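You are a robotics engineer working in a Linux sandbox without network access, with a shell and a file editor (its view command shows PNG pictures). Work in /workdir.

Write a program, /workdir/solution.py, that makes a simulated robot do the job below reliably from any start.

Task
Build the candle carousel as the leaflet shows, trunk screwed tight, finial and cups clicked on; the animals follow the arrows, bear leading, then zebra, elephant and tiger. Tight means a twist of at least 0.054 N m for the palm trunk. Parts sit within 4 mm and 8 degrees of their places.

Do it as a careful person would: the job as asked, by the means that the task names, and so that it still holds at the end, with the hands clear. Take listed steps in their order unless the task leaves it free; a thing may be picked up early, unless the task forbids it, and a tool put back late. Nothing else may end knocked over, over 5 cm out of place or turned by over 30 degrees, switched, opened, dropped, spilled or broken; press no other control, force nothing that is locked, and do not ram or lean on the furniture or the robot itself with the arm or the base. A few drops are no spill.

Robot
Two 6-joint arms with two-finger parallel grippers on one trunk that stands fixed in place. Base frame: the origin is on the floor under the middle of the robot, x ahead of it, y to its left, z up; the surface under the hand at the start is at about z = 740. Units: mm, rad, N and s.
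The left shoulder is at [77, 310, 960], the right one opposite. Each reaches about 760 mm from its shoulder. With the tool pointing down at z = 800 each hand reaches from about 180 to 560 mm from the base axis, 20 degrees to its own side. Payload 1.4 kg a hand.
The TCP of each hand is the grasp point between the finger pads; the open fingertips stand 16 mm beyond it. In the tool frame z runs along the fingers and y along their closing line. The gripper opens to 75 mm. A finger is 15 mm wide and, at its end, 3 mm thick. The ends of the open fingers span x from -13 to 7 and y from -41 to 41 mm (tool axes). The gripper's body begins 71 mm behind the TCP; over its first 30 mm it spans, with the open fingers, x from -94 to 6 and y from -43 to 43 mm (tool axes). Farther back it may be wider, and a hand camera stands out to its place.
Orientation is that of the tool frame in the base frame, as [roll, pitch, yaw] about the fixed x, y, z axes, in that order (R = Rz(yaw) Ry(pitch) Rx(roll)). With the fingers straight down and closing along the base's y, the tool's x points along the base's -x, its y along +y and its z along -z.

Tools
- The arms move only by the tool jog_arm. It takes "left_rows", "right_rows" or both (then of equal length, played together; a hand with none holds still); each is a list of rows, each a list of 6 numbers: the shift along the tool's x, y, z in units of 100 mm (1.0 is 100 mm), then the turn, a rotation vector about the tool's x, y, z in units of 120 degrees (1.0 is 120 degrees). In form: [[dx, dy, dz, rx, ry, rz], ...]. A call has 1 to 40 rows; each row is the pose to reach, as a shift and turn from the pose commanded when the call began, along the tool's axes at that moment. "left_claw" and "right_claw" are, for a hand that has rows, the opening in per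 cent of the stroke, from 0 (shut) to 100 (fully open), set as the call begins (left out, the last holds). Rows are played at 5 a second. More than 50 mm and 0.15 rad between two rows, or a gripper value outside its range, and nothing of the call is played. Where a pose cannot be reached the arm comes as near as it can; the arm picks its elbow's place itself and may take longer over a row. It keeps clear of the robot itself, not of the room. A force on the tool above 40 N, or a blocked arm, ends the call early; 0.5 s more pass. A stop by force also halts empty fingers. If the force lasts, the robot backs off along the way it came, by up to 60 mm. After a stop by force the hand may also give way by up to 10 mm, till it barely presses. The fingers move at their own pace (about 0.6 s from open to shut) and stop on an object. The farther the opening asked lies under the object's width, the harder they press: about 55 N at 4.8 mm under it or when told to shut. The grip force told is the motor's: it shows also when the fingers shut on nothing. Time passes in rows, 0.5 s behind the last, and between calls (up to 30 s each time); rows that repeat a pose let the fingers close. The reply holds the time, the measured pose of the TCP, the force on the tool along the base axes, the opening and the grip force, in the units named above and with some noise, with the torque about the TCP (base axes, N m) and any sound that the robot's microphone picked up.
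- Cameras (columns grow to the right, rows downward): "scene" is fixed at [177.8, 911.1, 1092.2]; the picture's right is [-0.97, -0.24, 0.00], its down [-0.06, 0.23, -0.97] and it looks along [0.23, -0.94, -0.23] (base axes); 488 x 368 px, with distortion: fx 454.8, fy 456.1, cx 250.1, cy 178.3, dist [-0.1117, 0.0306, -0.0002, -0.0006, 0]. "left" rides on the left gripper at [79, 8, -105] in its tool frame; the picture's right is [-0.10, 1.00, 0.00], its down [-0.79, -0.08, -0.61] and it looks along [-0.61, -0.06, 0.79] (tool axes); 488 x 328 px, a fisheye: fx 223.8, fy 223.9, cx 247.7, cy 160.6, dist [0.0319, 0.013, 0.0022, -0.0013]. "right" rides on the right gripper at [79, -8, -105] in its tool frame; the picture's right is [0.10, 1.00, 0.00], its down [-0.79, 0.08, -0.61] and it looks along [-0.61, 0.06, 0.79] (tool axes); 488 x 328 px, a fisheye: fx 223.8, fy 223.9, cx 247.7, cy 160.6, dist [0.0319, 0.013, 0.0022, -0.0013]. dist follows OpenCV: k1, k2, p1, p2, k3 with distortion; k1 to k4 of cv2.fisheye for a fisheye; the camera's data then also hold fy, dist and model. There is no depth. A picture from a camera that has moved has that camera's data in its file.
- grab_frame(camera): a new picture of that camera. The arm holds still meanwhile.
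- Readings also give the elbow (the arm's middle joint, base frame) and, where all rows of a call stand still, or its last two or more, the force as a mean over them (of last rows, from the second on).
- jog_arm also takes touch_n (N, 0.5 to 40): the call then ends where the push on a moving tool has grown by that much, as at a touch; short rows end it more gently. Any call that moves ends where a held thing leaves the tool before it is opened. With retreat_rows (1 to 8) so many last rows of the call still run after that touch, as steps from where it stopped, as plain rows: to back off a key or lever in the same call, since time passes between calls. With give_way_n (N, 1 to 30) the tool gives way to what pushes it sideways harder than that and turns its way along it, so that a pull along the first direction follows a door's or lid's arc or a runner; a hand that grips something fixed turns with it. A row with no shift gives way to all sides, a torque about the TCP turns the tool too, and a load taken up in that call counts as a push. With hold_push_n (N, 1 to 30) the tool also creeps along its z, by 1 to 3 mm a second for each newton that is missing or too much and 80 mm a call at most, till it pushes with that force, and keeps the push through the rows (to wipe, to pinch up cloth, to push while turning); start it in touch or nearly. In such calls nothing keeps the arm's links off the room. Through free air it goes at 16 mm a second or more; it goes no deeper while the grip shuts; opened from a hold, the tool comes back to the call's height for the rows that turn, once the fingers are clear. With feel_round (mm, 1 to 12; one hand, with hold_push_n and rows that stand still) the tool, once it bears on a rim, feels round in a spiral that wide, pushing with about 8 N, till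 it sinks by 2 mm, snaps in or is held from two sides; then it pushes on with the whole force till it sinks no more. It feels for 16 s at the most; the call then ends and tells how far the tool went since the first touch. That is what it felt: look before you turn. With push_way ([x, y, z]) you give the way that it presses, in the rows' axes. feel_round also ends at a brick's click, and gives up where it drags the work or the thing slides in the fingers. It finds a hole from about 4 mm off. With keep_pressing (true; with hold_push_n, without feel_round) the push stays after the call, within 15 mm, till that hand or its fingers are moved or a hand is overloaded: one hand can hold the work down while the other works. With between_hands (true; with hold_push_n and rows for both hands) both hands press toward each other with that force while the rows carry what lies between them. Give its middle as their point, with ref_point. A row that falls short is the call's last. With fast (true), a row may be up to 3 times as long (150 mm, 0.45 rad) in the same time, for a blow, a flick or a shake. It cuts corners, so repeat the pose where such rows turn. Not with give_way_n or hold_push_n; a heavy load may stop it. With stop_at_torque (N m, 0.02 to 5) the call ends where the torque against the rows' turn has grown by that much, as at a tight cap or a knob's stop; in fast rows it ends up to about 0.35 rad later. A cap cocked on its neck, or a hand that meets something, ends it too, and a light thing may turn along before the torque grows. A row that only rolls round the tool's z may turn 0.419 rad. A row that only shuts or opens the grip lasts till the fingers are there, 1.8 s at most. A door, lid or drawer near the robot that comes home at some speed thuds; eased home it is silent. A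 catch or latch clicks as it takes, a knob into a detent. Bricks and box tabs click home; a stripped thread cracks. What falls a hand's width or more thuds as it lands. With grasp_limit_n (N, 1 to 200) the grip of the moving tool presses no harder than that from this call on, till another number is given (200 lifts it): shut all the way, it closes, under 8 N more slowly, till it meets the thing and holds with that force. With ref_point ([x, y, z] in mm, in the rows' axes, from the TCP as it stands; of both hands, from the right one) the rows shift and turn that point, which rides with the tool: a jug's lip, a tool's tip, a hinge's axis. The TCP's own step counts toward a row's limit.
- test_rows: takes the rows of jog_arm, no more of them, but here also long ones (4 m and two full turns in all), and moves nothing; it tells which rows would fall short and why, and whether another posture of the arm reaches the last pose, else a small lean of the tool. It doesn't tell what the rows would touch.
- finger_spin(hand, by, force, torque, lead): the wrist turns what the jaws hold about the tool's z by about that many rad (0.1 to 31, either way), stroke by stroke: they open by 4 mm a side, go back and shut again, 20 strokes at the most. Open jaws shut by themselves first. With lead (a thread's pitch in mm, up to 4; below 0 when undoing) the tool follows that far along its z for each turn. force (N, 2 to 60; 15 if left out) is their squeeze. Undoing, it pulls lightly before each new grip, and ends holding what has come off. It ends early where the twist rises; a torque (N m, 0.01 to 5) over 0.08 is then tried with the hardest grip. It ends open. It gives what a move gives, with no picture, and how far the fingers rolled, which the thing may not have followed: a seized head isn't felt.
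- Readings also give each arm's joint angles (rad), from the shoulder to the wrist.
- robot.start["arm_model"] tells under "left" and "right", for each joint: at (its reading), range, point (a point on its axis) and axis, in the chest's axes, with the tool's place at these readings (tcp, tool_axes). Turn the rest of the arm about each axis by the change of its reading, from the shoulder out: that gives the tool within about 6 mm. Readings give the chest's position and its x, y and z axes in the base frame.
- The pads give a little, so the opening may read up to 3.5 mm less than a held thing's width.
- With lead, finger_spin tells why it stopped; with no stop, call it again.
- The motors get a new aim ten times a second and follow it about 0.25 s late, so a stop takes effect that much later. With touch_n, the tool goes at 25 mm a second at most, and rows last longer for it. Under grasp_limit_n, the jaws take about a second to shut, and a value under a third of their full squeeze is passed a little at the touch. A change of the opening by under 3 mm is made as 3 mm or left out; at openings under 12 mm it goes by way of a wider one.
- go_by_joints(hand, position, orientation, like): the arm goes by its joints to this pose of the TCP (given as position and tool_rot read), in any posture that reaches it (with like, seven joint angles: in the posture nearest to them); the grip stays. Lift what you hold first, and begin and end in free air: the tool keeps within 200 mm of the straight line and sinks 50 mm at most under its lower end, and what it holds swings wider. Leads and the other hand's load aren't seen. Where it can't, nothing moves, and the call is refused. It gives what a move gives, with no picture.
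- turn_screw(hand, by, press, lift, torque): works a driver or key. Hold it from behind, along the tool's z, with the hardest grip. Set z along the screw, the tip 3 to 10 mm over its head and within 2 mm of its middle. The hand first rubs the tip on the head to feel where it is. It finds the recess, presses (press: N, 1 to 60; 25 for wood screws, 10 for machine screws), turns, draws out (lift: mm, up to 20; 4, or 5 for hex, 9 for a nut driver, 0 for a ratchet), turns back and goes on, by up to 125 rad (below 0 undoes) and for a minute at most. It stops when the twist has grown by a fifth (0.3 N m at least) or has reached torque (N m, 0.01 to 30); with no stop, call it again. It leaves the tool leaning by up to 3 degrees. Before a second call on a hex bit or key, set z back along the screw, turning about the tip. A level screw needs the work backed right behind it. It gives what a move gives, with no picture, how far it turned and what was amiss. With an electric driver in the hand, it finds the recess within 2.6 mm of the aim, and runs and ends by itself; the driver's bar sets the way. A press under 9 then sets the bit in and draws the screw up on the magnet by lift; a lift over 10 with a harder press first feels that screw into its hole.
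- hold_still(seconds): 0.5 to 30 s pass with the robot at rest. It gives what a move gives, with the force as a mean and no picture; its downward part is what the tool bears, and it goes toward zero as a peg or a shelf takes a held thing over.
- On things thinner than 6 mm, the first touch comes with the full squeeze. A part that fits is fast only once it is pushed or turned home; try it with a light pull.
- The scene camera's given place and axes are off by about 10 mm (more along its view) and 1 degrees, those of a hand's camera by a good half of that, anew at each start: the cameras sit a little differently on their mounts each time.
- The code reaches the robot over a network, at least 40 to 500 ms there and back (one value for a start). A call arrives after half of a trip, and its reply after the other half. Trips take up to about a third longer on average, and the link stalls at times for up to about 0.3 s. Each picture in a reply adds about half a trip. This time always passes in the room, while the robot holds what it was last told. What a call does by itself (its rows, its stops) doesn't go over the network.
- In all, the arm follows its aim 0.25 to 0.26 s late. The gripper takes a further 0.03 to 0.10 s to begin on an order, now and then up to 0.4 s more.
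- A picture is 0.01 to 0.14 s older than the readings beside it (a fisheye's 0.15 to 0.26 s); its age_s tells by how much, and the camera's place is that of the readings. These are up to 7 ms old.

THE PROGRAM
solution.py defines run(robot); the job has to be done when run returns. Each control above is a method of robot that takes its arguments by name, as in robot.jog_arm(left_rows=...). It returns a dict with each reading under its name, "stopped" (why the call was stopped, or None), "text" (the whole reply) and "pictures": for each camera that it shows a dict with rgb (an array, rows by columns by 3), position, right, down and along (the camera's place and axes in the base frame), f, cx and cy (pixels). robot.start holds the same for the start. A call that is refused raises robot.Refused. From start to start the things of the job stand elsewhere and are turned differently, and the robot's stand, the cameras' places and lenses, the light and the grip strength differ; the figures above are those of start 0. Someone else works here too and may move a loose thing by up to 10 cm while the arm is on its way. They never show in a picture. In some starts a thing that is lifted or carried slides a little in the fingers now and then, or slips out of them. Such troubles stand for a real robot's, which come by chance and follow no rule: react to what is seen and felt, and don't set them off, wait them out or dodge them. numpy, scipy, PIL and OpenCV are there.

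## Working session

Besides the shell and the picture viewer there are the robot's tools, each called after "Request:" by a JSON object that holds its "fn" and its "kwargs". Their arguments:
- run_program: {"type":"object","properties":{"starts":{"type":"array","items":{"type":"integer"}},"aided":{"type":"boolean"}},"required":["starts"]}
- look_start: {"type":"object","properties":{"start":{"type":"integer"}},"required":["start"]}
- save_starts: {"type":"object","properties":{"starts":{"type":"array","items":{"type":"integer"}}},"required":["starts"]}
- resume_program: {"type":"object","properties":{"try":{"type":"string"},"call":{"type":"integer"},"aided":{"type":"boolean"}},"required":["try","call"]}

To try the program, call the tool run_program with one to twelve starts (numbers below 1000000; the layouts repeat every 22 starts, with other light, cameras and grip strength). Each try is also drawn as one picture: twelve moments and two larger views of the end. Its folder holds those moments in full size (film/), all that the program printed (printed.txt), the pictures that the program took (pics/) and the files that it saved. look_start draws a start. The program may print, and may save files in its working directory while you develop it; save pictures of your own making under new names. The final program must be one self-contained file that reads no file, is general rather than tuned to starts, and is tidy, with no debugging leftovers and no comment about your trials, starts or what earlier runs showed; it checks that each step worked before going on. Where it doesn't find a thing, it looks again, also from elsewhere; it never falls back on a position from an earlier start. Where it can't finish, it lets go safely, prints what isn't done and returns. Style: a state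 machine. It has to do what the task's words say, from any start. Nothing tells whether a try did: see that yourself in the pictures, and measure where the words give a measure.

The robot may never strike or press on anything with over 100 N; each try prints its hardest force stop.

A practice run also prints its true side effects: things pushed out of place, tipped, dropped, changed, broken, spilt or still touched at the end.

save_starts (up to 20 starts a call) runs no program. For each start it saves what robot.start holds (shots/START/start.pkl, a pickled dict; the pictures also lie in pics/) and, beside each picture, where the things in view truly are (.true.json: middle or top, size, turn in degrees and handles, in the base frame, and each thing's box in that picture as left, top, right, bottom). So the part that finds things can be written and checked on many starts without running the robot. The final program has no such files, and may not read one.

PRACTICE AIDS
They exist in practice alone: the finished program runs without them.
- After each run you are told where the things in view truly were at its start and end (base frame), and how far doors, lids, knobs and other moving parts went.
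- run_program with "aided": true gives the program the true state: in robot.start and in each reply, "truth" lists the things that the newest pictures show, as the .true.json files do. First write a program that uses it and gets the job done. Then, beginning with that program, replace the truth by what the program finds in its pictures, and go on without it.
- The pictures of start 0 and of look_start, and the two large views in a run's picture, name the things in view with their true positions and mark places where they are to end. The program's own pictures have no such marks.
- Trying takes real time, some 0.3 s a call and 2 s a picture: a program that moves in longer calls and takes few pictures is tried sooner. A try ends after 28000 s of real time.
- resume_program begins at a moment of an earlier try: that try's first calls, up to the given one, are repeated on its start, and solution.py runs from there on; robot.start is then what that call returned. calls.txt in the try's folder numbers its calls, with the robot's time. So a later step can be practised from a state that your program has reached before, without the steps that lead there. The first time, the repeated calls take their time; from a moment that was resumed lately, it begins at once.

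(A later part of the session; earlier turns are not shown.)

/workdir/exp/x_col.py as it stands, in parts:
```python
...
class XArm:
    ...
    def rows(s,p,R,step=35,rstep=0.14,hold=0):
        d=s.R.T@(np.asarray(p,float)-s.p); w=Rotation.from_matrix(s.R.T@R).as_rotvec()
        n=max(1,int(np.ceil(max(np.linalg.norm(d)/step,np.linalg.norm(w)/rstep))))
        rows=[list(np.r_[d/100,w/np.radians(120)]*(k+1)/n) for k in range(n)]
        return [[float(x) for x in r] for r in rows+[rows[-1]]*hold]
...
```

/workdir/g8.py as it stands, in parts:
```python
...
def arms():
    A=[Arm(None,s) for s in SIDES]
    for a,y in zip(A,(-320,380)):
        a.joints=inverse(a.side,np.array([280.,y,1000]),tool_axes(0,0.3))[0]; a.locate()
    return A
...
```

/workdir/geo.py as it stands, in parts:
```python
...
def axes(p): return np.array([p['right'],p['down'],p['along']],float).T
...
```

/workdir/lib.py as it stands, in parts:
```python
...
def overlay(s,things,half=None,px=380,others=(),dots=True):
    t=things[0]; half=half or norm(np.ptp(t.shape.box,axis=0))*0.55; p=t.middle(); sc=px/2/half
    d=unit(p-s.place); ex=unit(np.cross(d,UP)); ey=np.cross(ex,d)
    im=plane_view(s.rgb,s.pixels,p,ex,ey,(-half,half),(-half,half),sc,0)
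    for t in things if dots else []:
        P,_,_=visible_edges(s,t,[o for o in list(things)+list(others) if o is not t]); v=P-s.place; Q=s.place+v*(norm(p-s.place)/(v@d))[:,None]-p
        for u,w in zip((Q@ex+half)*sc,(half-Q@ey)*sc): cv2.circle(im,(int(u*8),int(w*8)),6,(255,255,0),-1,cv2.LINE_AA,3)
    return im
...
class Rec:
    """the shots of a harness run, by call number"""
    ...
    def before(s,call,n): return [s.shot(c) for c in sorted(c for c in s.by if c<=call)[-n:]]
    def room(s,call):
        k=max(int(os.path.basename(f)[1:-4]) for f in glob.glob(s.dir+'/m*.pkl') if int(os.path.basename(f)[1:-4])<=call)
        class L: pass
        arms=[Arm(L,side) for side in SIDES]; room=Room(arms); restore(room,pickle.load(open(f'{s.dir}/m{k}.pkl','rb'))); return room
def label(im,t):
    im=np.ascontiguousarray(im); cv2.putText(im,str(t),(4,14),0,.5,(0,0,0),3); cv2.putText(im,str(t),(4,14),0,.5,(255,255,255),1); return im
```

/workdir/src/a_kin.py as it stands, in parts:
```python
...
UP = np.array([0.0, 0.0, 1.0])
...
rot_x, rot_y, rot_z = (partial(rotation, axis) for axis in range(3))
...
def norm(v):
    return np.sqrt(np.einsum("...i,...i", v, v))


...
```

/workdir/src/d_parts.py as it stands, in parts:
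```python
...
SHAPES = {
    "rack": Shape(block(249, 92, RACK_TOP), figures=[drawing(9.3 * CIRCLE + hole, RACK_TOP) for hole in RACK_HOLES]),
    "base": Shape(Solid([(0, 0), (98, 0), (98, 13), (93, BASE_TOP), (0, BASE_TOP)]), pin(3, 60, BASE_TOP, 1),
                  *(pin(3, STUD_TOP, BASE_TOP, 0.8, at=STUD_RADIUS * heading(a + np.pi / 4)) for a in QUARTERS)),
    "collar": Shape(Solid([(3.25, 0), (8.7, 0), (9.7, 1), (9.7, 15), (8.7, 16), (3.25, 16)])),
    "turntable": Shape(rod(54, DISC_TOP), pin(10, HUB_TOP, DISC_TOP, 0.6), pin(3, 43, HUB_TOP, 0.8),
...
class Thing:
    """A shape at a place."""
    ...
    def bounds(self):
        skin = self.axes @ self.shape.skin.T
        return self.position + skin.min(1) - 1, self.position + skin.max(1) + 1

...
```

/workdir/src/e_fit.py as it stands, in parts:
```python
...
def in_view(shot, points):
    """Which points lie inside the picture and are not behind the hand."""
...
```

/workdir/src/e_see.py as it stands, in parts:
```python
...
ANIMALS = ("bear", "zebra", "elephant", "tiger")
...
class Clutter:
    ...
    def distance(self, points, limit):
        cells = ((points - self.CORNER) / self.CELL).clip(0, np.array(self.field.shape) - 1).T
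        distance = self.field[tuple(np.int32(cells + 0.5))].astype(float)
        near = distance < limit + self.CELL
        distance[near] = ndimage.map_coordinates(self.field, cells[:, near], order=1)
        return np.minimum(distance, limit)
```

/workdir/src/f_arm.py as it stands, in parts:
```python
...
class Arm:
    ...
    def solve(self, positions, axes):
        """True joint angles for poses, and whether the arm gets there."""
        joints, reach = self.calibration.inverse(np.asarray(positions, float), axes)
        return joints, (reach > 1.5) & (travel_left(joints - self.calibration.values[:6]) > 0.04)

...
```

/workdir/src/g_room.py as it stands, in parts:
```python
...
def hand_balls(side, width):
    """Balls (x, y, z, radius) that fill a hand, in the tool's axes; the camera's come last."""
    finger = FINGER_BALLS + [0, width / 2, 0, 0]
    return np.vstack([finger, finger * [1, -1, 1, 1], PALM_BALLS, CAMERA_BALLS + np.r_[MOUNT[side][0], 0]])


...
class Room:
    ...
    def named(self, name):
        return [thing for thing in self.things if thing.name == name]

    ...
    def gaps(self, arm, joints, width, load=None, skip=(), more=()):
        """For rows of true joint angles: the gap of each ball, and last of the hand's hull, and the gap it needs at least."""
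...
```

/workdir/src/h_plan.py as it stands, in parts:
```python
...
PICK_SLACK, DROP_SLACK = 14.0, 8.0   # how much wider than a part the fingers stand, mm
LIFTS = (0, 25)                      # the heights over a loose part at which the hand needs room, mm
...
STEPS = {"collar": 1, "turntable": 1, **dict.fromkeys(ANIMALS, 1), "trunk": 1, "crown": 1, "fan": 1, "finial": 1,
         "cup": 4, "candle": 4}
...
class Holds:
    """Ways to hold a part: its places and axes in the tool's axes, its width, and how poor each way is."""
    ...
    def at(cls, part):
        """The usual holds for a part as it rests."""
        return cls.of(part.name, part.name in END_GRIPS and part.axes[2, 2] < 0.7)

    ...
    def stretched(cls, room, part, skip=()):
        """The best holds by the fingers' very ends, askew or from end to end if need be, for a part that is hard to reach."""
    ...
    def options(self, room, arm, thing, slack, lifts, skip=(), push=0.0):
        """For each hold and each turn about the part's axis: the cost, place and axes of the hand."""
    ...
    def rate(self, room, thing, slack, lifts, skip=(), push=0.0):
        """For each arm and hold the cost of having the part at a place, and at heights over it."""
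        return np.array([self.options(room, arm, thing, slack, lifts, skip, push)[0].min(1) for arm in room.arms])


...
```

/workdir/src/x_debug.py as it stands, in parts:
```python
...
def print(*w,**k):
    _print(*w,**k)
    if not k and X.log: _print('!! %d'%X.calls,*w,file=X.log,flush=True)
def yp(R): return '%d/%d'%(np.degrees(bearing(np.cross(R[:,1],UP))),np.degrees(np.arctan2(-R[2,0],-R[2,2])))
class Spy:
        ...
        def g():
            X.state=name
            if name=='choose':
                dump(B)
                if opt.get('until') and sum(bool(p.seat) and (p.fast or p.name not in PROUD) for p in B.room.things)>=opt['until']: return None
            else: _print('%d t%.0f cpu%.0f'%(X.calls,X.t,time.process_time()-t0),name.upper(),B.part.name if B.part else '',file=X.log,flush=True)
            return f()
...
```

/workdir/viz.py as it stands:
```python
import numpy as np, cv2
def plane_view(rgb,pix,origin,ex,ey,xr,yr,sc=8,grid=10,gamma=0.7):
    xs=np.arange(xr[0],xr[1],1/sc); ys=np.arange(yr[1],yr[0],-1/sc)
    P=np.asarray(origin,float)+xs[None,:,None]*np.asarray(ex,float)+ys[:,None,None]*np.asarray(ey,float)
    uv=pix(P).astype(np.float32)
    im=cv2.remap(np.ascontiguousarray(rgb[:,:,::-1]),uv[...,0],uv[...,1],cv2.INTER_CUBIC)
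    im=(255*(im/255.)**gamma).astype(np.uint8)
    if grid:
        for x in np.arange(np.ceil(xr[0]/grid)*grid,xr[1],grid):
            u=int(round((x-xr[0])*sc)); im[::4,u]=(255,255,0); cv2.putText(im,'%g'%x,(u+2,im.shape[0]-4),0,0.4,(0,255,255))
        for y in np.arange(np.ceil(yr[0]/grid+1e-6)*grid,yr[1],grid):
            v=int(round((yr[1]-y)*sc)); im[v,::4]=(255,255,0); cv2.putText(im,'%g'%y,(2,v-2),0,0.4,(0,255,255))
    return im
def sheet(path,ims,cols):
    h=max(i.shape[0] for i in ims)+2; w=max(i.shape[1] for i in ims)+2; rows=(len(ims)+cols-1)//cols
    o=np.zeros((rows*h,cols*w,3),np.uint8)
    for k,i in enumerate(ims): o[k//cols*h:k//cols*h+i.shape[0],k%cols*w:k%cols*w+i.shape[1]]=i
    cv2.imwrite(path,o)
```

```bash
cd /workdir; cat src/x_debug.py; cat src/g_room.py
```

```text
# ---- debugging harness
import pickle,time,os,json,traceback,sys
np.set_printoptions(precision=1,suppress=True,linewidth=220)
class X: drops=0; calls=0; truth={}; all=None; log=None; shots=[]; B=None; t=0; state=''
def trace(*w):
    if w[0] in('peck','gripped','lowered to') and X.all:
        a=X.B.hand.arm; nm=X.B.part.name; T=[t for t in X.all if t['name'].split()[-1]==nm]
        if T: t=min(T,key=lambda t:norm(np.array(t['centre'])-a.tcp)); w=(*w[:-1],'|T',t['centre'],t['tilt'],(a.load() if a.held else X.B.part).middle(),w[-1])
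    if X.log: print('  %d'%X.calls,*[('%.2f'%x if isinstance(x,float) else x) for x in w],file=X.log,flush=True)
_print=print
def print(*w,**k):
    _print(*w,**k)
    if not k and X.log: _print('!! %d'%X.calls,*w,file=X.log,flush=True)
def yp(R): return '%d/%d'%(np.degrees(bearing(np.cross(R[:,1],UP))),np.degrees(np.arctan2(-R[2,0],-R[2,2])))
class Spy:
    def __init__(s,robot): s.r=robot; s.start=robot.start; s.Refused=robot.Refused
    def __getattr__(s,name):
        def f(**kw):
            r=getattr(s.r,name)(**kw); X.calls+=1; X.t=r.get('t',X.t)
            if r.get('truth'): X.all=r['truth']
            if r.get('stopped') or r.get('heard') or 'out of reach' in r.get('text',''): trace('CALL',name,r.get('stopped'),r.get('heard'),[l for l in r['text'].split('\n') if 'reach' in l])
            return r
        return f
_look=Arm.look
def look(a):
    sh=_look(a); sh.call=X.calls; sh.truth=X.all; sh.state=X.state; sh.held=next((b.load() for b in X.B.room.arms if b.held),None); w=[(b.tcp,b.tool,b.width) for b in X.B.room.arms if b.held]; sh.pic=len(X.shots)
    X.shots.append(dict(side=sh.side,joints=sh.joints,width=sh.width,tag=X.state,call=X.calls,truth=X.all,slack=sh.slack,worker=w,held=flat(sh.held) if sh.held else None,things=[(t.name,t.position,t.axes) for t in X.B.room.things])); np.save('s%03d.npy'%X.calls,sh.rgb); return sh
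Arm.look=look
def flat(t,things=()):
    d={k:v for k,v in vars(t).items() if k not in('shape','seat','gripped')}
    if t.seat: d['seat']={**vars(t.seat),'host':things.index(t.seat.host)}
    return d
def unflat(ds):
    T=[Thing(d['name'],d['position']) for d in ds]
    for t,d in zip(T,ds):
        vars(t).update(d)
        if d.get('seat'):
            t.seat=Seat.__new__(Seat); vars(t.seat).update(d['seat']); t.seat.host=T[d['seat']['host']]
            t.shape=SEATED_SHAPES.get(t.name,t.shape)
    return T
def dump(B):
    room=B.room
    pickle.dump(dict(calls=X.calls,things=[flat(t,room.things) for t in room.things],clutter=(room.clutter.heights,room.clutter.front),side=B.hand.arm.side,last_seen=B.last_seen,
        arms=[{k:(vars(v) if k=='calibration' else v) for k,v in vars(a).items() if k not in('link','held')} for a in room.arms]),open('m%d.pkl'%X.calls,'wb'))
def restore(room,d):
    room.things=unflat(d['things']); C=room.clutter=Clutter.__new__(Clutter); C.heights,C.front=d['clutter']
    zs=np.arange(C.CORNER[2],C.END[2],C.CELL); C.field=np.float32(ndimage.distance_transform_edt(zs-TABLE>C.heights[...,None])-0.5)*C.CELL
    for a,v in zip(room.arms,d['arms']): v=dict(v); vars(a.calibration).update(v.pop('calibration')); vars(a).update(v)
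OPT={}
_travel=Hand.travel
def travel(h,joints,width):
    a=h.arm
    if OPT.get('drop') and a.held and not hasattr(a.held,'rolled'):
        a.held.rolled=True; rng=np.random.default_rng()
        if rng.random()<OPT['drop']*OPT.get('w',{}).get(a.held.name,1) and X.drops<OPT.get('most',4):
            X.drops+=1; path=Route(h.room,a,joints,width).path(); k=rng.integers(2,8); a.follow(path[:k],learn=False)
            trace('INJECT drop',a.held.name,a.load().middle(),'row',k,len(path)); w=a.width; a.grip(w+9); a.link.call('hold_still',seconds=0.5); a.grip(0); raise Trouble('the held thing left the tool (injected)')
    return _travel(h,joints,width)
Hand.travel=travel
def run(robot):
    X.log=open('log.txt','w'); B=X.B=Builder(Spy(robot)); opt=OPT; t0=time.process_time()
    def spy(name):
        f=getattr(B,name)
        def g():
            X.state=name
            if name=='choose':
                dump(B)
                if opt.get('until') and sum(bool(p.seat) and (p.fast or p.name not in PROUD) for p in B.room.things)>=opt['until']: return None
            else: _print('%d t%.0f cpu%.0f'%(X.calls,X.t,time.process_time()-t0),name.upper(),B.part.name if B.part else '',file=X.log,flush=True)
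            return f()
        g.__name__=name; setattr(B,name,g)
    for n in 'survey choose plan pick set_down insert verify look_again click screw tow search find_carousel recover inspect finish'.split(): spy(n)
    if robot.start['t']>5:
        d=pickle.load(open('/workdir/runs/%s.pkl'%opt['resume'],'rb')); restore(B.room,d); X.calls=d['calls']; B.hand=B.hands[d['side']]; B.last_seen=d['last_seen']; B.survey=B.choose
    try: B.run()
    except Exception: _print(traceback.format_exc(),file=X.log); raise
    finally:
        pickle.dump((X.shots,{a.side:vars(a.calibration) for a in B.room.arms}),open('shots2.pkl','wb')); trace('END t%.0f cpu%.0f'%(X.t,time.process_time()-t0))

# ---------------------------------------------------------- room for the arms

AMPLE = 20.0   # gaps wider than this all count the same, mm
WIDE_OPEN = 75.0


def row_of_balls(start, end, count, radius):
    return np.c_[np.linspace(start, end, count), np.full(count, radius)]


def finger_balls():
    """Small balls over the finger on the tool's +y side, when it is shut."""
    balls = []
    for z in (14.5, 10, 5, -1, -8, -16, -25, -35, -45, -54):
        back, thick = (np.interp(-z, -FINGER[:, 0], FINGER[:, k]) for k in (1, 2))
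        count = int(np.ceil((FINGER_FRONT - back) / (8 - min(z, 0) / 4))) + 1
        balls.append(row_of_balls([back + 1.5, thick - 1.5, z], [FINGER_FRONT - 1.5, thick - 1.5, z], count, 1.5))
        if z < -5:
            balls.append(row_of_balls([back + 1.5, 1.5, z], [FINGER_FRONT - 1.5, 1.5, z], 2, 1.5))
    return np.vstack(balls)


FINGER_BALLS = finger_balls()
PALM_BALLS = np.vstack([row_of_balls([-82, y, -72], [-6, y, -72], 5, 14) for y in (-32, -11, 11, 32)]
                       + [row_of_balls([-44, 0, -100], [-44, 0, -190], 5, 31), [-82, 0, -98, 20],
                          row_of_balls([-5, 0, -123], [62, 0, -123], 7, 8)])
CAMERA_BALLS = np.array([[0, -4, -9, 15.5], [2, 0, -20, 17], [0, 4, -9, 15.5]])
HULL_BALLS = np.vstack([row_of_balls([tip, 35 * way, 12], [root, 57 * way, -58], 6, 0)
                        for tip, root in ((-8, -72), (3, 3)) for way in (-1, 1)]
                       + [row_of_balls([-87, -57, -55], [-87, 57, -55], 6, 0), row_of_balls([-104, -34, -80], [-104, 34, -80], 4, 0),
                          row_of_balls([81, -10, -123], [81, 10, -123], 2, 17)])


def hand_balls(side, width):
    """Balls (x, y, z, radius) that fill a hand, in the tool's axes; the camera's come last."""
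    finger = FINGER_BALLS + [0, width / 2, 0, 0]
    return np.vstack([finger, finger * [1, -1, 1, 1], PALM_BALLS, CAMERA_BALLS + np.r_[MOUNT[side][0], 0]])


def link_balls(side, joints):
    """Centres and radii of balls that fill the wrist motor, the forearm and the upper arm."""
    origins, joint_axes, _, _ = chain(side, joints)
    shoulder, elbow, hinge, wrist = np.moveaxis(origins[:, 1:5], 1, 0)
    centres = [wrist + 48 * joint_axes[:, 4], *np.linspace(hinge, elbow, 7), *np.linspace(elbow, shoulder, 6)[1:-1]]
    return np.stack(centres, 1), np.r_[38.0, [46] * 11]


BODY = [Thing("body", [65, 0, 450], shape=Shape(block(200, 880, 410, plain=True), block(150, 880, 430, plain=True)))] + [
    Thing("shoulder", SHOULDER[side] - [0, 0, 110], shape=Shape(rod(66, 160, plain=True))) for side in SIDES]
PARK, PARK_AXES = {"right": np.array([280.0, -320, 1000]), "left": np.array([280.0, 380, 1000])}, tool_axes(0.0, 0.26)
IDLE_HAND = {side: Thing("hand", PARK[other] + PARK_AXES @ [5, 0, 16], PARK_AXES @ DOWN, Shape(block(200, 125, 260, plain=True)))
             for side, other in zip(SIDES, SIDES[::-1])}
HANDY_RANGE, FAR_RANGE = 460.0, 495.0   # of the base from the right shoulder; beyond the second its far studs are out of reach


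def range_of(position):
    return norm((position - SHOULDER["right"])[..., :2])


def hull_gap(arm, motor_joints, obstacles):
    """How far a hand stays from the rest of the robot, as the robot itself reckons: wide open, and where the motors read."""
    tcp, tool = forward(arm.side, motor_joints)
    points = (tcp[:, None] + HULL_BALLS[:, :3] @ tool.mT).reshape(-1, 3)
    limit = np.tile(HULL_BALLS[:, 3] + AMPLE + arm.caution, len(tcp))
    distance = np.min([thing.distance(points, limit) for thing in obstacles], 0)
    return (distance.reshape(len(tcp), len(HULL_BALLS)) - HULL_BALLS[:, 3]).min(1) - arm.caution


def wind_up(arm, joints, push):
    """How poor postures are for pushing down: the motors' aim must lead far, and yet be a pose that the robot takes."""
    joints = arm.calibration.motor_joints(joints)
    aims = joints + arm.give(joints, push)
    links, radii = link_balls(arm.side, aims)
    link_gaps = BODY[0].distance(links.reshape(-1, 3), 80).reshape(links.shape[:2]) - radii
    allowed = (link_gaps[:, :8] > 8).all(1) & (hull_gap(arm, aims, BODY) > 12) & (travel_left(aims) > 0.05)
    return np.where(allowed, (norm(forward(arm.side, aims)[0] - forward(arm.side, joints)[0]) / 160) ** 2, np.inf)


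class Bulk:
    """The room that an arm takes up as it stands, amply."""

    def __init__(self, arm):
        balls = np.vstack([PALM_BALLS, HULL_BALLS])
        links, radii = link_balls(arm.side, arm.true_joints[None])
        self.centres, self.radii = np.vstack([arm.tcp + balls[:, :3] @ arm.tool.T, links[0]]), np.r_[balls[:, 3], radii] + 24

    def distance(self, points, limit):
        low, high = self.centres.min(0) - self.radii.max(), self.centres.max(0) + self.radii.max()
        near, distance = norm(points - np.clip(points, low, high)) < limit, limit.copy()
        distance[near] = np.minimum((spatial.distance.cdist(points[near], self.centres) - self.radii).min(1), limit[near])
        return distance


class Room:
    """The things on the table, and the room that they leave the arms; plans take the idle arm for parked."""

    def __init__(self, arms):
        self.arms, self.things, self.clutter, self.fetched = arms, [], None, []

    def named(self, name):
        return [thing for thing in self.things if thing.name == name]

    def carousel(self):
        return [thing for thing in self.things if thing.seat or thing.name == "base"]

    def others(self, thing):
        """All that could hide a thing."""
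        return [other for other in self.things if other is not thing] + [arm.load() for arm in self.arms if arm.held]

    def other_arm(self, arm):
        """The other arm as it stands, and what it holds."""
        other = self.arms[arm is self.arms[0]]
        return [Bulk(other), other.load()] if other.held else [Bulk(other)]

    def correct(self, thing, seen):
        """Takes note of where a thing was seen; the carousel moves as a whole."""
        if thing not in self.carousel():
            return thing.take(seen)
        base = self.named("base")[0]
        base.position = base.position + (seen.position - thing.position) * [1, 1, 0]
        if thing is base:
            base.axes = rot_z(seen.yaw())
        elif thing.name == "turntable":
            thing.seat.yaw = seen.yaw() - base.yaw()
        for part in sorted(self.things, key=lambda part: part.position[2]):
            if part.seat:
                part.take(part.seat.thing())

    def leeway(self, points, skip=()):
        """How far some points on the table lie from everything else."""
        flat = np.c_[points.reshape(-1, 3)[:, :2], np.full(points.size // 3, TABLE + 5)]
        distance = np.minimum(flat[:, 0] - self.clutter.front, 90)
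        for thing in [self.clutter] + self.things:
            if thing not in skip:
                distance = thing.distance(flat, distance.clip(0))
        return distance.reshape(points.shape[:-1])

    def free_spots(self, part):
        """Some handy places on the table where a part can rest with room about it, off the way that the base may be drawn."""
        grid = np.stack(np.meshgrid(np.arange(240, 520, 15.0), np.arange(-450, 220, 15.0), TABLE), -1).reshape(-1, 3)
        base = self.named("base")[0].position
        drawn = base - max(range_of(base) - HANDY_RANGE, 0) * unit((base - SHOULDER["right"]) * [1, 1, 0])
        leeway = np.minimum(self.leeway(grid, [part]), norm(grid - drawn) - 115) - np.ptp(part.shape.box[:, :2], axis=0).max() / 2
        cramped = np.where(leeway > 12, 5 * np.maximum(55 - leeway, 0), np.inf)
        wishes = [(340, -320), (350, -130), (350, 0), (350, 160), (480, -330)]
        return grid[sorted({(norm(grid[:, :2] - wish) + cramped).argmin() for wish in wishes})]

    def gaps(self, arm, joints, width, load=None, skip=(), more=()):
        """For rows of true joint angles: the gap of each ball, and last of the hand's hull, and the gap it needs at least."""
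        tcp, tool = arm.calibration.forward(joints)
        balls = hand_balls(arm.side, width)
        count = len(balls)
        if load is not None:
            balls = np.vstack([balls, np.c_[load.point(load.shape.skin), np.zeros(len(load.shape.skin))]])
        links, link_radii = link_balls(arm.side, joints)
        centres = np.concatenate([tcp[:, None] + balls[:, :3] @ tool.mT, links[:, :8]], 1)
        radii = np.r_[balls[:, 3], link_radii[:8]]
        points, limit = centres.reshape(-1, 3), np.tile(radii + AMPLE, len(joints))
        distance = np.minimum(points[:, 2] - TABLE, limit)
        robot = (*BODY, *(more or [IDLE_HAND[arm.side]]))
        for thing in (*robot, self.clutter, *self.things):
            if thing not in skip:
                distance = thing.distance(points, distance.clip(0))
        gaps = distance.reshape(len(joints), -1) - radii
        own_arm = (norm(centres[:, count - 2, None] - links[:, 2:]) - link_radii[2:]).min(1) - radii[count - 2]
        gaps[:, count - 2] = np.minimum(gaps[:, count - 2], own_arm)
        gaps = np.c_[gaps, hull_gap(arm, arm.calibration.motor_joints(joints), robot)]
        return gaps, np.r_[np.interp(norm(balls[:, :3]), [15, 60, 130], [1.0, 2.5, 3.5]), [3.0] * 8, 2.0]

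    def clear(self, arm, joints, width, load=None, skip=(), margin=0.0):
        gaps, least = self.gaps(arm, joints, width, load, skip, self.other_arm(arm))
        return (gaps > np.maximum(least, margin)).all(1)

    def rate(self, arm, positions, axes, width, skip=(), push=0.0, spare=1.0):
        """How awkward poses are for an arm: infinite where they are out of reach, have no room or cannot push so hard.

        Plans keep something to spare, for things turning out a little otherwise.
        """
        joints, reach = arm.calibration.inverse(positions, axes)
        travel = travel_left(joints - arm.calibration.values[:6])
        cost = np.where((reach > 2 + 2 * spare) & (travel > 0.045 + 0.035 * spare), 0.0, np.inf)
        if push:
            cost[np.isfinite(cost)] = wind_up(arm, joints[np.isfinite(cost)], push)
        usable = np.flatnonzero(np.isfinite(cost))
        for rows in np.array_split(usable, len(usable) // 400 + 1) if len(usable) else ():
            gaps, least = self.gaps(arm, joints[rows], width, skip=skip)
            tight = (np.maximum(1 - gaps / (4.5 * least), 0) ** 2).sum(1)
            strain = (3 * np.exp(-reach[rows] / 12) + 6 * np.exp(-reach[rows] / 4) + 3 * np.exp(-travel[rows] / 0.15)
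                      + 0.3 * joints[rows, 5] ** 2 + 0.8 * joints[rows, 4] ** 2)
            short = (least - gaps).max(1).clip(0)
            cost[rows] += np.where(short <= 1.3 * (1 - spare), 2 * np.sqrt(tight) + strain + 3 * short, np.inf)
        return cost

    def viewpoints(self, arm, target, count, rating):
        """Poses from which a hand's camera sees a point, from sides as different as can be.

        The rating tells how poor some places of the camera are.
        """
        yaws = bearing(target - SHOULDER[arm.side]) + np.linspace(-1.5, 1.5, 7)
        yaw, pitch, roll, aside, far = map(np.ravel, np.meshgrid(yaws, [-0.3, 0.1, 0.5, 0.9, 1.25], [-0.45, 0, 0.45],
                                                                 [-0.8, 0, 0.8], [170, 220, 280, 350]))
        axes, (mount, camera_axes) = tool_axes(yaw, pitch, roll), MOUNT[arm.side]
        sights = -np.matvec(axes @ camera_axes, unit(np.outer(aside, [1, 0, 0]) + [0, -0.35, 1]))
        cameras = target + far[:, None] * sights
        places = cameras - axes @ mount
        costs = self.rate(arm, places, axes, WIDE_OPEN) + 2 * aside ** 2 + np.maximum(TABLE + 140 - places[:, 2], 0) / 30
        rows = np.flatnonzero(np.isfinite(costs) & (places[:, 2] > TABLE + 60) & (sights[:, 2] > 0)
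                              & (arm.spare_reach(places, axes) > EASY_REACH))
        rows = rows[self.clear(arm, arm.solve(places[rows], axes[rows])[0], WIDE_OPEN, margin=16)] if len(rows) else rows
        costs, chosen = costs[rows] + rating(cameras[rows]), []
        while len(chosen) < min(count, len(rows)):
            chosen.append(rows[costs.argmin()])
            costs += 6 * np.exp(-(norm(sights[rows] - sights[chosen[-1]]) / 0.5) ** 2)
        return [(places[row], axes[row]) for row in sorted(chosen, key=lambda row: bearing(sights[row] @ rot_z(yaws[3] + np.pi)))]

    def hidden_share(self, cameras, thing, near, blockers):
        """For some places of a camera, how much of a thing's edges near a point lies behind blockers or a full hand."""
        points = thing.point(thing.shape.edges[:, 0])
        points = points[norm(points - near) < max(60, np.percentile(norm(points - near), 20))]
        points = np.random.default_rng(0).choice(points, 24)
        origins, points = np.repeat(cameras, len(points), 0), np.tile(points, (len(cameras), 1))
        seen = unhidden(origins, points, blockers)
        for arm in self.arms:
            if arm.held:
                seen &= ~screened(finger_sheets(arm), points, unit(origins - points))
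        return 1 - seen.reshape(len(cameras), 24).mean(1)


class Route:
    """A way for an arm, with what it holds, to a goal past all obstacles; the farther from its ends, the more room it keeps."""

    LEVERS = np.array([500, 500, 350, 240, 170, 100])   # mm per rad of each joint

    def __init__(self, room, arm, goal, width):
        self.arm, self.ends = arm, np.array([arm.true_joints, goal])
        self.gaps = partial(room.gaps, arm, width=width, load=arm.held, more=room.other_arm(arm))
        gaps, least = self.gaps(self.ends)
        self.floor = np.minimum(least, gaps - 0.5)
        self.places, self.tools = arm.calibration.forward(self.ends)

    def free_run(self, *corners, wary=False):
        """The postures along straight joint moves as far as there is room, and whether that is to the end.

        A wary run needs its full room as soon as it goes sideways.
        """
        path = in_steps(self.arm.side, corners, 9, 0.06)
        places, tools = self.arm.calibration.forward(path)
        offsets, twists = places[:, None] - self.places, 70 * norm(norm(tools[:, None] - self.tools))
        more = 0.14 * (norm(offsets) + twists) + wary * (norm(offsets[..., :2]) + twists)
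        need = np.minimum((self.floor + more[..., None]).min(1), 12)
        free = np.logical_and.accumulate((self.gaps(path)[0] > need).all(1))
        return path[free], free[-1]

    def over_the_top(self, wary):
        """Straight across, or up, across and down, no higher than need be."""
        near = norm(self.places[1] - self.places[0]) < 130
        for level in TABLE + np.r_[[0] * bool(near), 60:330:20]:
            rises = np.maximum(level - self.places[:, 2], 0)[:, None] * np.linspace(0, 1, 5)[:, None, None] * UP
            joints, reached = self.arm.solve(self.arm.within_reach(self.places + rises, self.tools), self.tools)
            corners = [self.ends[0], *joints[1:, 0], *joints[:0:-1, 1], self.ends[1]]
            if reached[1:][rises[1:, :, 2] > 0].all() and self.free_run(*corners, wary=wary)[1]:
                return corners
        return None

    def by_search(self):
        """Grows a tree of free moves from each end, at random, till the two meet."""
        rng, trees = np.random.default_rng(), [[[end]] for end in self.ends]

        def grow(tree, wish):
            branch = min(tree, key=lambda branch: norm((branch[-1] - wish) * self.LEVERS))
            path, arrived = self.free_run(branch[-1], wish)
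            if len(path):
                tree.append(branch + [path[-1 if arrived else len(path) * 3 // 4]])
            return arrived

        for attempt in range(1200):
            own, other = trees[attempt % 2], trees[1 - attempt % 2]
            place, tool = self.arm.calibration.forward(own[rng.integers(len(own))][-1])
            size, count = rng.choice([25, 60, 140]), len(own)
            wish, reached = self.arm.solve(place + size * (rng.normal(size=3) + 0.6 * UP), turn(rng.normal(size=3) * size / 350) @ tool)
            if reached:
                grow(own, wish)
            if len(own) > count and grow(other, own[-1][-1]):
                return self.shortened(trees[0][-1] + trees[1][-1][-2::-1])
        raise OutOfReach(f"no way for the {self.arm.side} hand")

    def shortened(self, corners):
        if len(corners) < 3:
            return corners
        skip = next((k for k in range(len(corners) - 1, 1, -1) if self.free_run(corners[0], corners[k])[1]), 1)
        return corners[:1] + self.shortened(corners[skip:])

    def path(self):
        """True joint angles in rows that are the shorter, the less room there is."""
        path = in_steps(self.arm.side, self.over_the_top(True) or self.over_the_top(False) or self.by_search(), 5, 0.02)
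        places, tools = self.arm.calibration.forward(path)
        steps = np.maximum(norm(np.diff(places, axis=0)), 200 * norm(norm(np.diff(tools, axis=0))))
        rows = np.cumsum(steps / np.clip(1.8 * self.gaps(path[1:])[0].min(1), 10, 36))
        return path[np.r_[np.flatnonzero(np.diff(np.floor(rows))) + 1, -1]]
```

```bash
cd /workdir; cat > h15.py <<'E'
# h15.py run x y z half call:n ... : close-ups round a point
from lib import *
R=Rec(sys.argv[1]); p=np.array(list(map(float,sys.argv[2:5]))); half=float(sys.argv[5]); ims=[]
for a in sys.argv[6:]:
    c,n=a.split(':')
    S=[s for s in R.before(int(c),int(n)) if in_view(s,p[None])[0]]; S.sort(key=lambda s:norm(s.place-p))
    for s in S[:4]:
        t=Thing('collar',p-8*UP); ims.append(label(overlay(s,[t],half=half,px=300,dots=False),s.call))
sheet('v/%s.png'%os.environ.get('O','a'),ims,4)
E
O=a python3 h15.py 056_start113 404 -19 747 75 347:5; O=b python3 h15.py 056_start114 563 64 776 70 314:4; O=c python3 h15.py 056_start115 605 -204 777 110 133:4
python3 - <<'E'
import cv2,numpy as np
cv2.imwrite('/workdir/v/a.png',np.vstack([cv2.imread(f'/workdir/v/{k}.png') for k in 'abc']))
E
```

```text
(no output)
```

View /workdir/v/a.png

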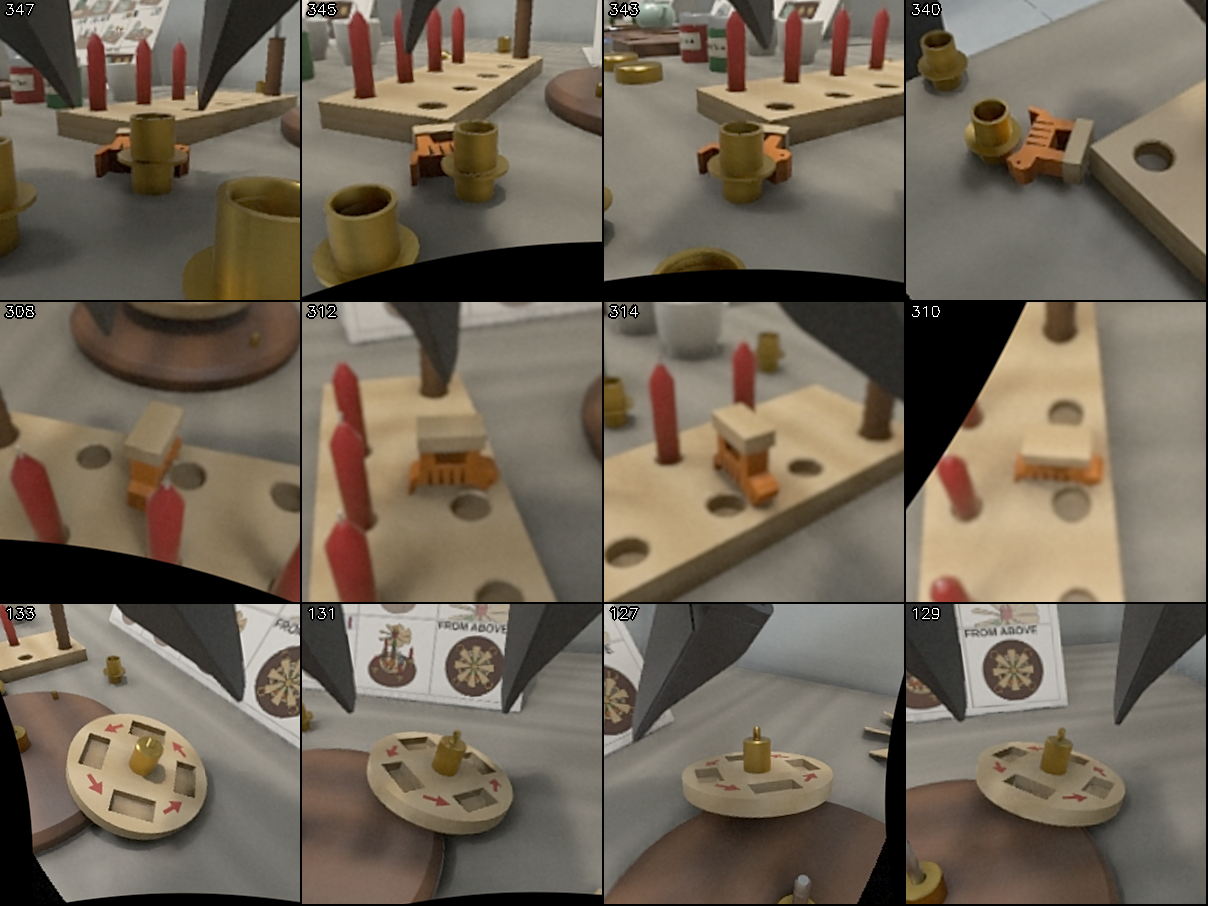

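```bash
cd /workdir; cat > h16.py <<'E'
from lib import *
for n in ANIMALS:
    S=SHAPES[n]; g=np.stack(np.meshgrid(np.arange(-25,25,.5),np.arange(-9,9,.5)+.25,np.arange(0,48,.5)),-1).reshape(-1,3); com=g[S.distance(g)<0].mean(0)[[0,2]]
    P=np.vstack([s.outline for s in S.solids]); H=P[spatial.ConvexHull(P).vertices]; o=[]
    for a,b in zip(H,np.roll(H,-1,0)):
        L=norm(b-a); e=(b-a)/L; t=(com-a)@e; nrm=np.array([e[1],-e[0]]); h=(a-com)@nrm
        if -1<t<L+1:
            # pitch that turns the normal down
            for p in np.arange(-180,180,.5):
                if (rot_y(np.radians(p))@[nrm[0],0,nrm[1]])[2]<-0.99999: break
            o.append((p,round(L,1),round(np.degrees(np.arctan(min(t,L-t)/h))),round(h,1)))
    print(n,com,[tuple(map(float,x)) for x in o])
E
python3 h16.py; grep -n "FALLEN\|LEAN\b" src/*.py; grep -h "found \(bear\|zebra\|elephant\|tiger\)" runs/05[3-6]*/log.txt | awk '$1>90' | head -40
```

```text
bear [ 0.34 17.37] [(-85.5, 18.6, 8.0, 16.7), (0.0, 30.0, 40.0, 17.4), (73.0, 24.0, 32.0, 19.1), (116.0, 3.9, 3.0, 23.0), (130.0, 8.5, 10.0, 22.6), (-176.5, 12.0, 15.0, 17.9), (-149.5, 8.5, 5.0, 19.3), (-95.5, 12.1, 2.0, 16.9)]
zebra [ 0.91 18.49] [(-83.5, 19.4, 9.0, 17.9), (0.0, 30.0, 37.0, 18.5), (78.0, 33.9, 41.0, 17.6), (128.5, 15.7, 4.0, 25.7), (-151.5, 26.4, 11.0, 18.4), (-115.5, 5.5, 2.0, 18.7), (-98.5, 6.8, 6.0, 18.0)]
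elephant [ 1.32 19.75] [(-84.5, 24.8, 20.0, 18.2), (0.0, 30.0, 35.0, 19.8), (63.0, 13.1, 5.0, 21.2), (84.0, 11.1, 14.0, 20.4), (99.0, 10.9, 1.0, 21.1), (130.0, 8.2, 4.0, 23.5), (-171.0, 16.8, 19.0, 19.3), (-147.5, 8.0, 5.0, 20.3), (-105.5, 9.1, 0.0, 19.4)]
tiger [ 0.67 15.72] [(-80.5, 35.1, 36.0, 18.0), (0.0, 30.0, 42.0, 15.7), (74.5, 26.4, 32.0, 18.0), (134.0, 6.9, 6.0, 24.4), (178.0, 34.9, 38.0, 19.3)]
src/e_see.py:8:FALLEN = {"collar": [90], "cup": [67, 108, 180], "finial": [85], "candle": [90], "trunk": [90],
src/e_see.py:12:WIDE_PARTS, LEAN = ("turntable", "fan", "crown"), 0.15      # these may lie partly on another, leaning by about so many rad
src/e_see.py:31:    lifted = seen.moved(np.r_[seen.position[:2], TABLE + LEAN * seen.shape.box[1, 0]], np.eye(3))
src/e_see.py:32:    poses = [pose.moved(axes=turn(LEAN * heading(way)) @ pose.axes) for pose in spun(lifted, 0.4) for way in np.arange(8) * np.pi / 4]
src/e_see.py:39:    if seen.name not in FALLEN or seen.match > SURE_MATCH:
src/e_see.py:41:    poses = [resting(seen.name, seen.middle(), rot_z(yaw) @ axes, floor) for axes in rot_x(np.radians([0] + FALLEN[seen.name]))
src/e_see.py:141:        for tilt in [0] + FALLEN.get(name, []):
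src/h_plan.py:179:    tilts = [tilt for tilt in FALLEN.get(part.name, []) if tilt < 180 and part.axes[2, 2] < 0.9]
  242 found elephant [615.2 175.9 740.4] [-0. -0.  1.] 0.63 0.66
  336 found tiger [413.9  -7.2 747.5] [-0.8 -0.6  0.1] 0.57 0.45
  363 found bear [319.1  41.4 740.3] [-0.  0.  1.] 0.43 0.61
  440 found bear [319.2  41.5 740.5] [ 0. -0.  1.] 0.45 0.61
  541 found bear [319.   41.4 740.3] [0. 0. 1.] 0.42 0.61
  618 found bear [319.1  41.  740.5] [ 0. -0.  1.] 0.45 0.59
  767 found bear [319.1  40.7 740.4] [-0. -0.  1.] 0.45 0.59
  916 found bear [319.2  40.6 740.5] [ 0. -0.  1.] 0.43 0.60
  1017 found bear [318.8  41.  740.4] [ 0. -0.  1.] 0.43 0.59
  1301 found bear [313.9  15.  740.6] [-0. -0.  1.] 0.40 0.58
  1374 found bear [316.4  16.2 740.7] [ 0. -0.  1.] 0.45 0.58
  228 found zebra [439.6  92.1 740.7] [-0. -0.  1.] 0.74 0.42
  288 found elephant [ 353.  -122.5  740.7] [-0. -0.  1.] 0.61 0.67
  210 found zebra [ 317.  -131.9  741. ] [-0. -0.  1.] 0.73 0.36
  289 found elephant [268.7 309.2 740.1] [-0. -0.  1.] 0.53 0.71
  414 found elephant [269.2 -58.4 740.3] [-0. -0.  1.] 0.41 0.57
  436 found elephant [270.6 -57.6 739.9] [-0.  0.  1.] 0.42 0.59
  461 found elephant [270.9 -58.2 739.7] [-0.  0.  1.] 0.41 0.58
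```

```bash
cd /workdir; cp -r src src_old7; grep -n "^def turn\b" -A12 src/a_kin.py; cat > h17.py <<'E'
from lib import *
import lib
lib.trace=lambda *w: print(*w)
R=Rec('056_start113'); room=R.room(349); t=room.named('tiger')[0]; print(t.position,t.axes,t.bounds())
loose=[x for x in room.things if x.name in STEPS and not x.seat and x is not t]
for skip in ((),loose):
    print('usual',Holds.at(t).rate(room,t,PICK_SLACK,LIFTS,skip).min(1))
    h=Holds.stretched(room,t,skip); print('stretched',h.rate(room,t,PICK_SLACK,LIFTS,skip).min(1),h.widths[:5])
E
python3 h17.py
```

```text
37:def turn(vector):
38-    return Rotation.from_rotvec(vector).as_matrix()
39-
40-
41-def turn_between(a, b):
42-    """The rotation vector, in base axes, that takes orientation a to b."""
43-    return Rotation.from_matrix(b @ a.mT).as_rotvec()
44-
45-
46-def wrap(angle, period=2 * np.pi):
47-    return (angle + period / 2) % period - period / 2
48-
49-
[414.15  -7.62 748.24] [[ 0.62 -0.05 -0.78]
 [-0.79 -0.04 -0.62]
 [ 0.    1.   -0.07]] (array([372.9 , -43.81, 738.7 ]), array([424.86,   5.47, 757.25]))
usual [inf inf]
stretched [inf inf] [45. 45. 45. 45. 42.]
usual [inf inf]
stretched [inf inf] [45. 45. 45. 45. 42.]
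```

```bash
cd /workdir; cat >> h17.py <<'E'
for skip,lab in ((loose,'loose'),(loose+[t],'loose+tiger'),([x for x in room.things if x is not t],'all but tiger'),(room.things,'all')):
    print(lab,Holds.at(t).rate(room,t,PICK_SLACK,LIFTS,skip).min(1))
H=Holds.at(t); print(len(H.widths),(H.widths>20).sum(),[ (yp(a.T),p) for a,p in zip(H.axes[H.widths>20],H.positions[H.widths>20])][:0])
arm=room.arms[0]
c,pl,to=H.options(room,arm,t,PICK_SLACK,LIFTS,room.things)
for r in np.argsort(c[:,0])[:12]:
    j,ok=arm.solve(pl[r],to[r]); 
    for lab,sk in (('table',room.things),('tiger',[x for x in room.things if x is not t])):
        g,l=room.gaps(arm,j,H.widths[r]+PICK_SLACK,skip=sk); k=(g[0]-l).argmin(); print(lab,'%.1f'%c[r,0],yp(to[r,0]),pl[r,0],k,g[0,k].round(1),l[k].round(1),end=' | ')
    print()
E
python3 h17.py | tail -18
```

```text
stretched [inf inf] [45. 45. 45. 45. 42.]
loose [inf inf]
loose+tiger [inf inf]
all but tiger [inf inf]
all [inf inf]
846 414 []
table inf 126/3 [397.85 -20.81 746.86] 152 -20.5 3.0 | tiger inf 126/3 [397.85 -20.81 746.86] 152 -21.4 3.0 | 
table inf 126/3 [401.18 -18.62 747.12] 152 -19.5 3.0 | tiger inf 126/3 [401.18 -18.62 747.12] 152 -21.3 3.0 | 
table inf 126/3 [403.7  -15.18 747.39] 152 -18.4 3.0 | tiger inf 126/3 [403.7  -15.18 747.39] 152 -20.4 3.0 | 
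table inf 126/8 [397.98 -21.04 746.86] 152 -20.3 3.0 | tiger inf 126/8 [397.98 -21.04 746.86] 152 -29.4 3.0 | 
table inf 126/8 [401.5  -19.15 747.12] 152 -19.4 3.0 | tiger inf 126/8 [401.5  -19.15 747.12] 152 -29.4 3.0 | 
table inf 126/8 [404.3  -15.94 747.39] 152 -18.3 3.0 | tiger inf 126/8 [404.3  -15.94 747.39] 152 -28.5 3.0 | 
table inf 126/13 [398.09 -21.27 746.85] 152 -20.5 3.0 | tiger inf 126/13 [398.09 -21.27 746.85] 152 -33.6 3.0 | 
table inf 126/13 [401.76 -19.7  747.11] 152 -19.5 3.0 | tiger inf 126/13 [401.76 -19.7  747.11] 152 -32.7 3.0 | 
table inf 126/13 [404.84 -16.75 747.39] 152 -18.5 3.0 | tiger inf 126/13 [404.84 -16.75 747.39] 152 -31.6 3.0 | 
table inf 126/18 [398.19 -21.52 746.85] 152 -20.9 3.0 | tiger inf 126/18 [398.19 -21.52 746.85] 152 -33.9 3.0 | 
table inf 126/18 [401.98 -20.27 747.1 ] 152 -19.9 3.0 | tiger inf 126/18 [401.98 -20.27 747.1 ] 152 -32.9 3.0 | 
table inf 126/18 [405.3  -17.6  747.38] 152 -18.9 3.0 | tiger inf 126/18 [405.3  -17.6  747.38] 152 -31.8 3.0 | 
```

```bash
cd /workdir; cat > h17.py <<'E'
from lib import *
import lib
R=Rec('056_start113'); room=R.room(349); t=room.named('tiger')[0]
loose=[x for x in room.things if x.name in STEPS and not x.seat and x is not t]
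H=Holds.at(t)
for arm in room.arms:
  c,pl,to=H.options(room,arm,t,PICK_SLACK,LIFTS,room.things); pl=pl[:,0]; to=to[:,0]
  j,ok=arm.solve(pl,to); ok&=(to[:,2,2]<0.1)&(H.widths>20); rows=np.flatnonzero(ok)
  for lab,sk in (('table',room.things),('rack etc',loose),('all',[])):
    g,l=room.gaps(arm,j[rows],41+PICK_SLACK,skip=sk); w=(g-l).min(1)
    for r in np.argsort(-w)[:3]: print(arm.side,lab,yp(to[rows[r]]),pl[rows[r]],'ball',(g[r]-l).argmin(),hand_balls('right',55)[min((g[r]-l).argmin(),150)],w[r].round(2))
E
python3 h17.py | tail -18
```

```text
right table 38/-1 [396.18 -23.93 757.5 ] ball 0 [-2.95 28.57 14.5   1.5 ] -0.19
right table 38/3 [395.42 -24.53 757.61] ball 2 [ 5.5  28.57 14.5   1.5 ] -0.36
right table 38/-6 [396.92 -23.34 757.31] ball 0 [-2.95 28.57 14.5   1.5 ] -0.56
right rack etc 38/-1 [396.18 -23.93 757.5 ] ball 0 [-2.95 28.57 14.5   1.5 ] -0.19
right rack etc 38/3 [395.42 -24.53 757.61] ball 2 [ 5.5  28.57 14.5   1.5 ] -0.36
right rack etc 38/-6 [396.92 -23.34 757.31] ball 0 [-2.95 28.57 14.5   1.5 ] -0.56
right all 38/-1 [396.18 -23.93 757.5 ] ball 0 [-2.95 28.57 14.5   1.5 ] -0.19
right all 38/3 [395.42 -24.53 757.61] ball 2 [ 5.5  28.57 14.5   1.5 ] -0.36
right all 38/8 [394.66 -25.13 757.63] ball 2 [ 5.5  28.57 14.5   1.5 ] -0.68
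left table 38/-1 [396.18 -23.93 757.5 ] ball 0 [-2.95 28.57 14.5   1.5 ] -0.19
left table -141/1 [393.82 -25.79 757.56] ball 60 [  5.5  -28.57  14.5    1.5 ] -0.19
left table 38/3 [395.42 -24.53 757.61] ball 2 [ 5.5  28.57 14.5   1.5 ] -0.36
left rack etc 38/-1 [396.18 -23.93 757.5 ] ball 0 [-2.95 28.57 14.5   1.5 ] -0.19
left rack etc -141/1 [393.82 -25.79 757.56] ball 60 [  5.5  -28.57  14.5    1.5 ] -0.19
left rack etc 38/3 [395.42 -24.53 757.61] ball 2 [ 5.5  28.57 14.5   1.5 ] -0.36
left all 38/-1 [396.18 -23.93 757.5 ] ball 0 [-2.95 28.57 14.5   1.5 ] -0.19
left all -141/1 [393.82 -25.79 757.56] ball 60 [  5.5  -28.57  14.5    1.5 ] -0.19
left all 38/3 [395.42 -24.53 757.61] ball 2 [ 5.5  28.57 14.5   1.5 ] -0.36
```

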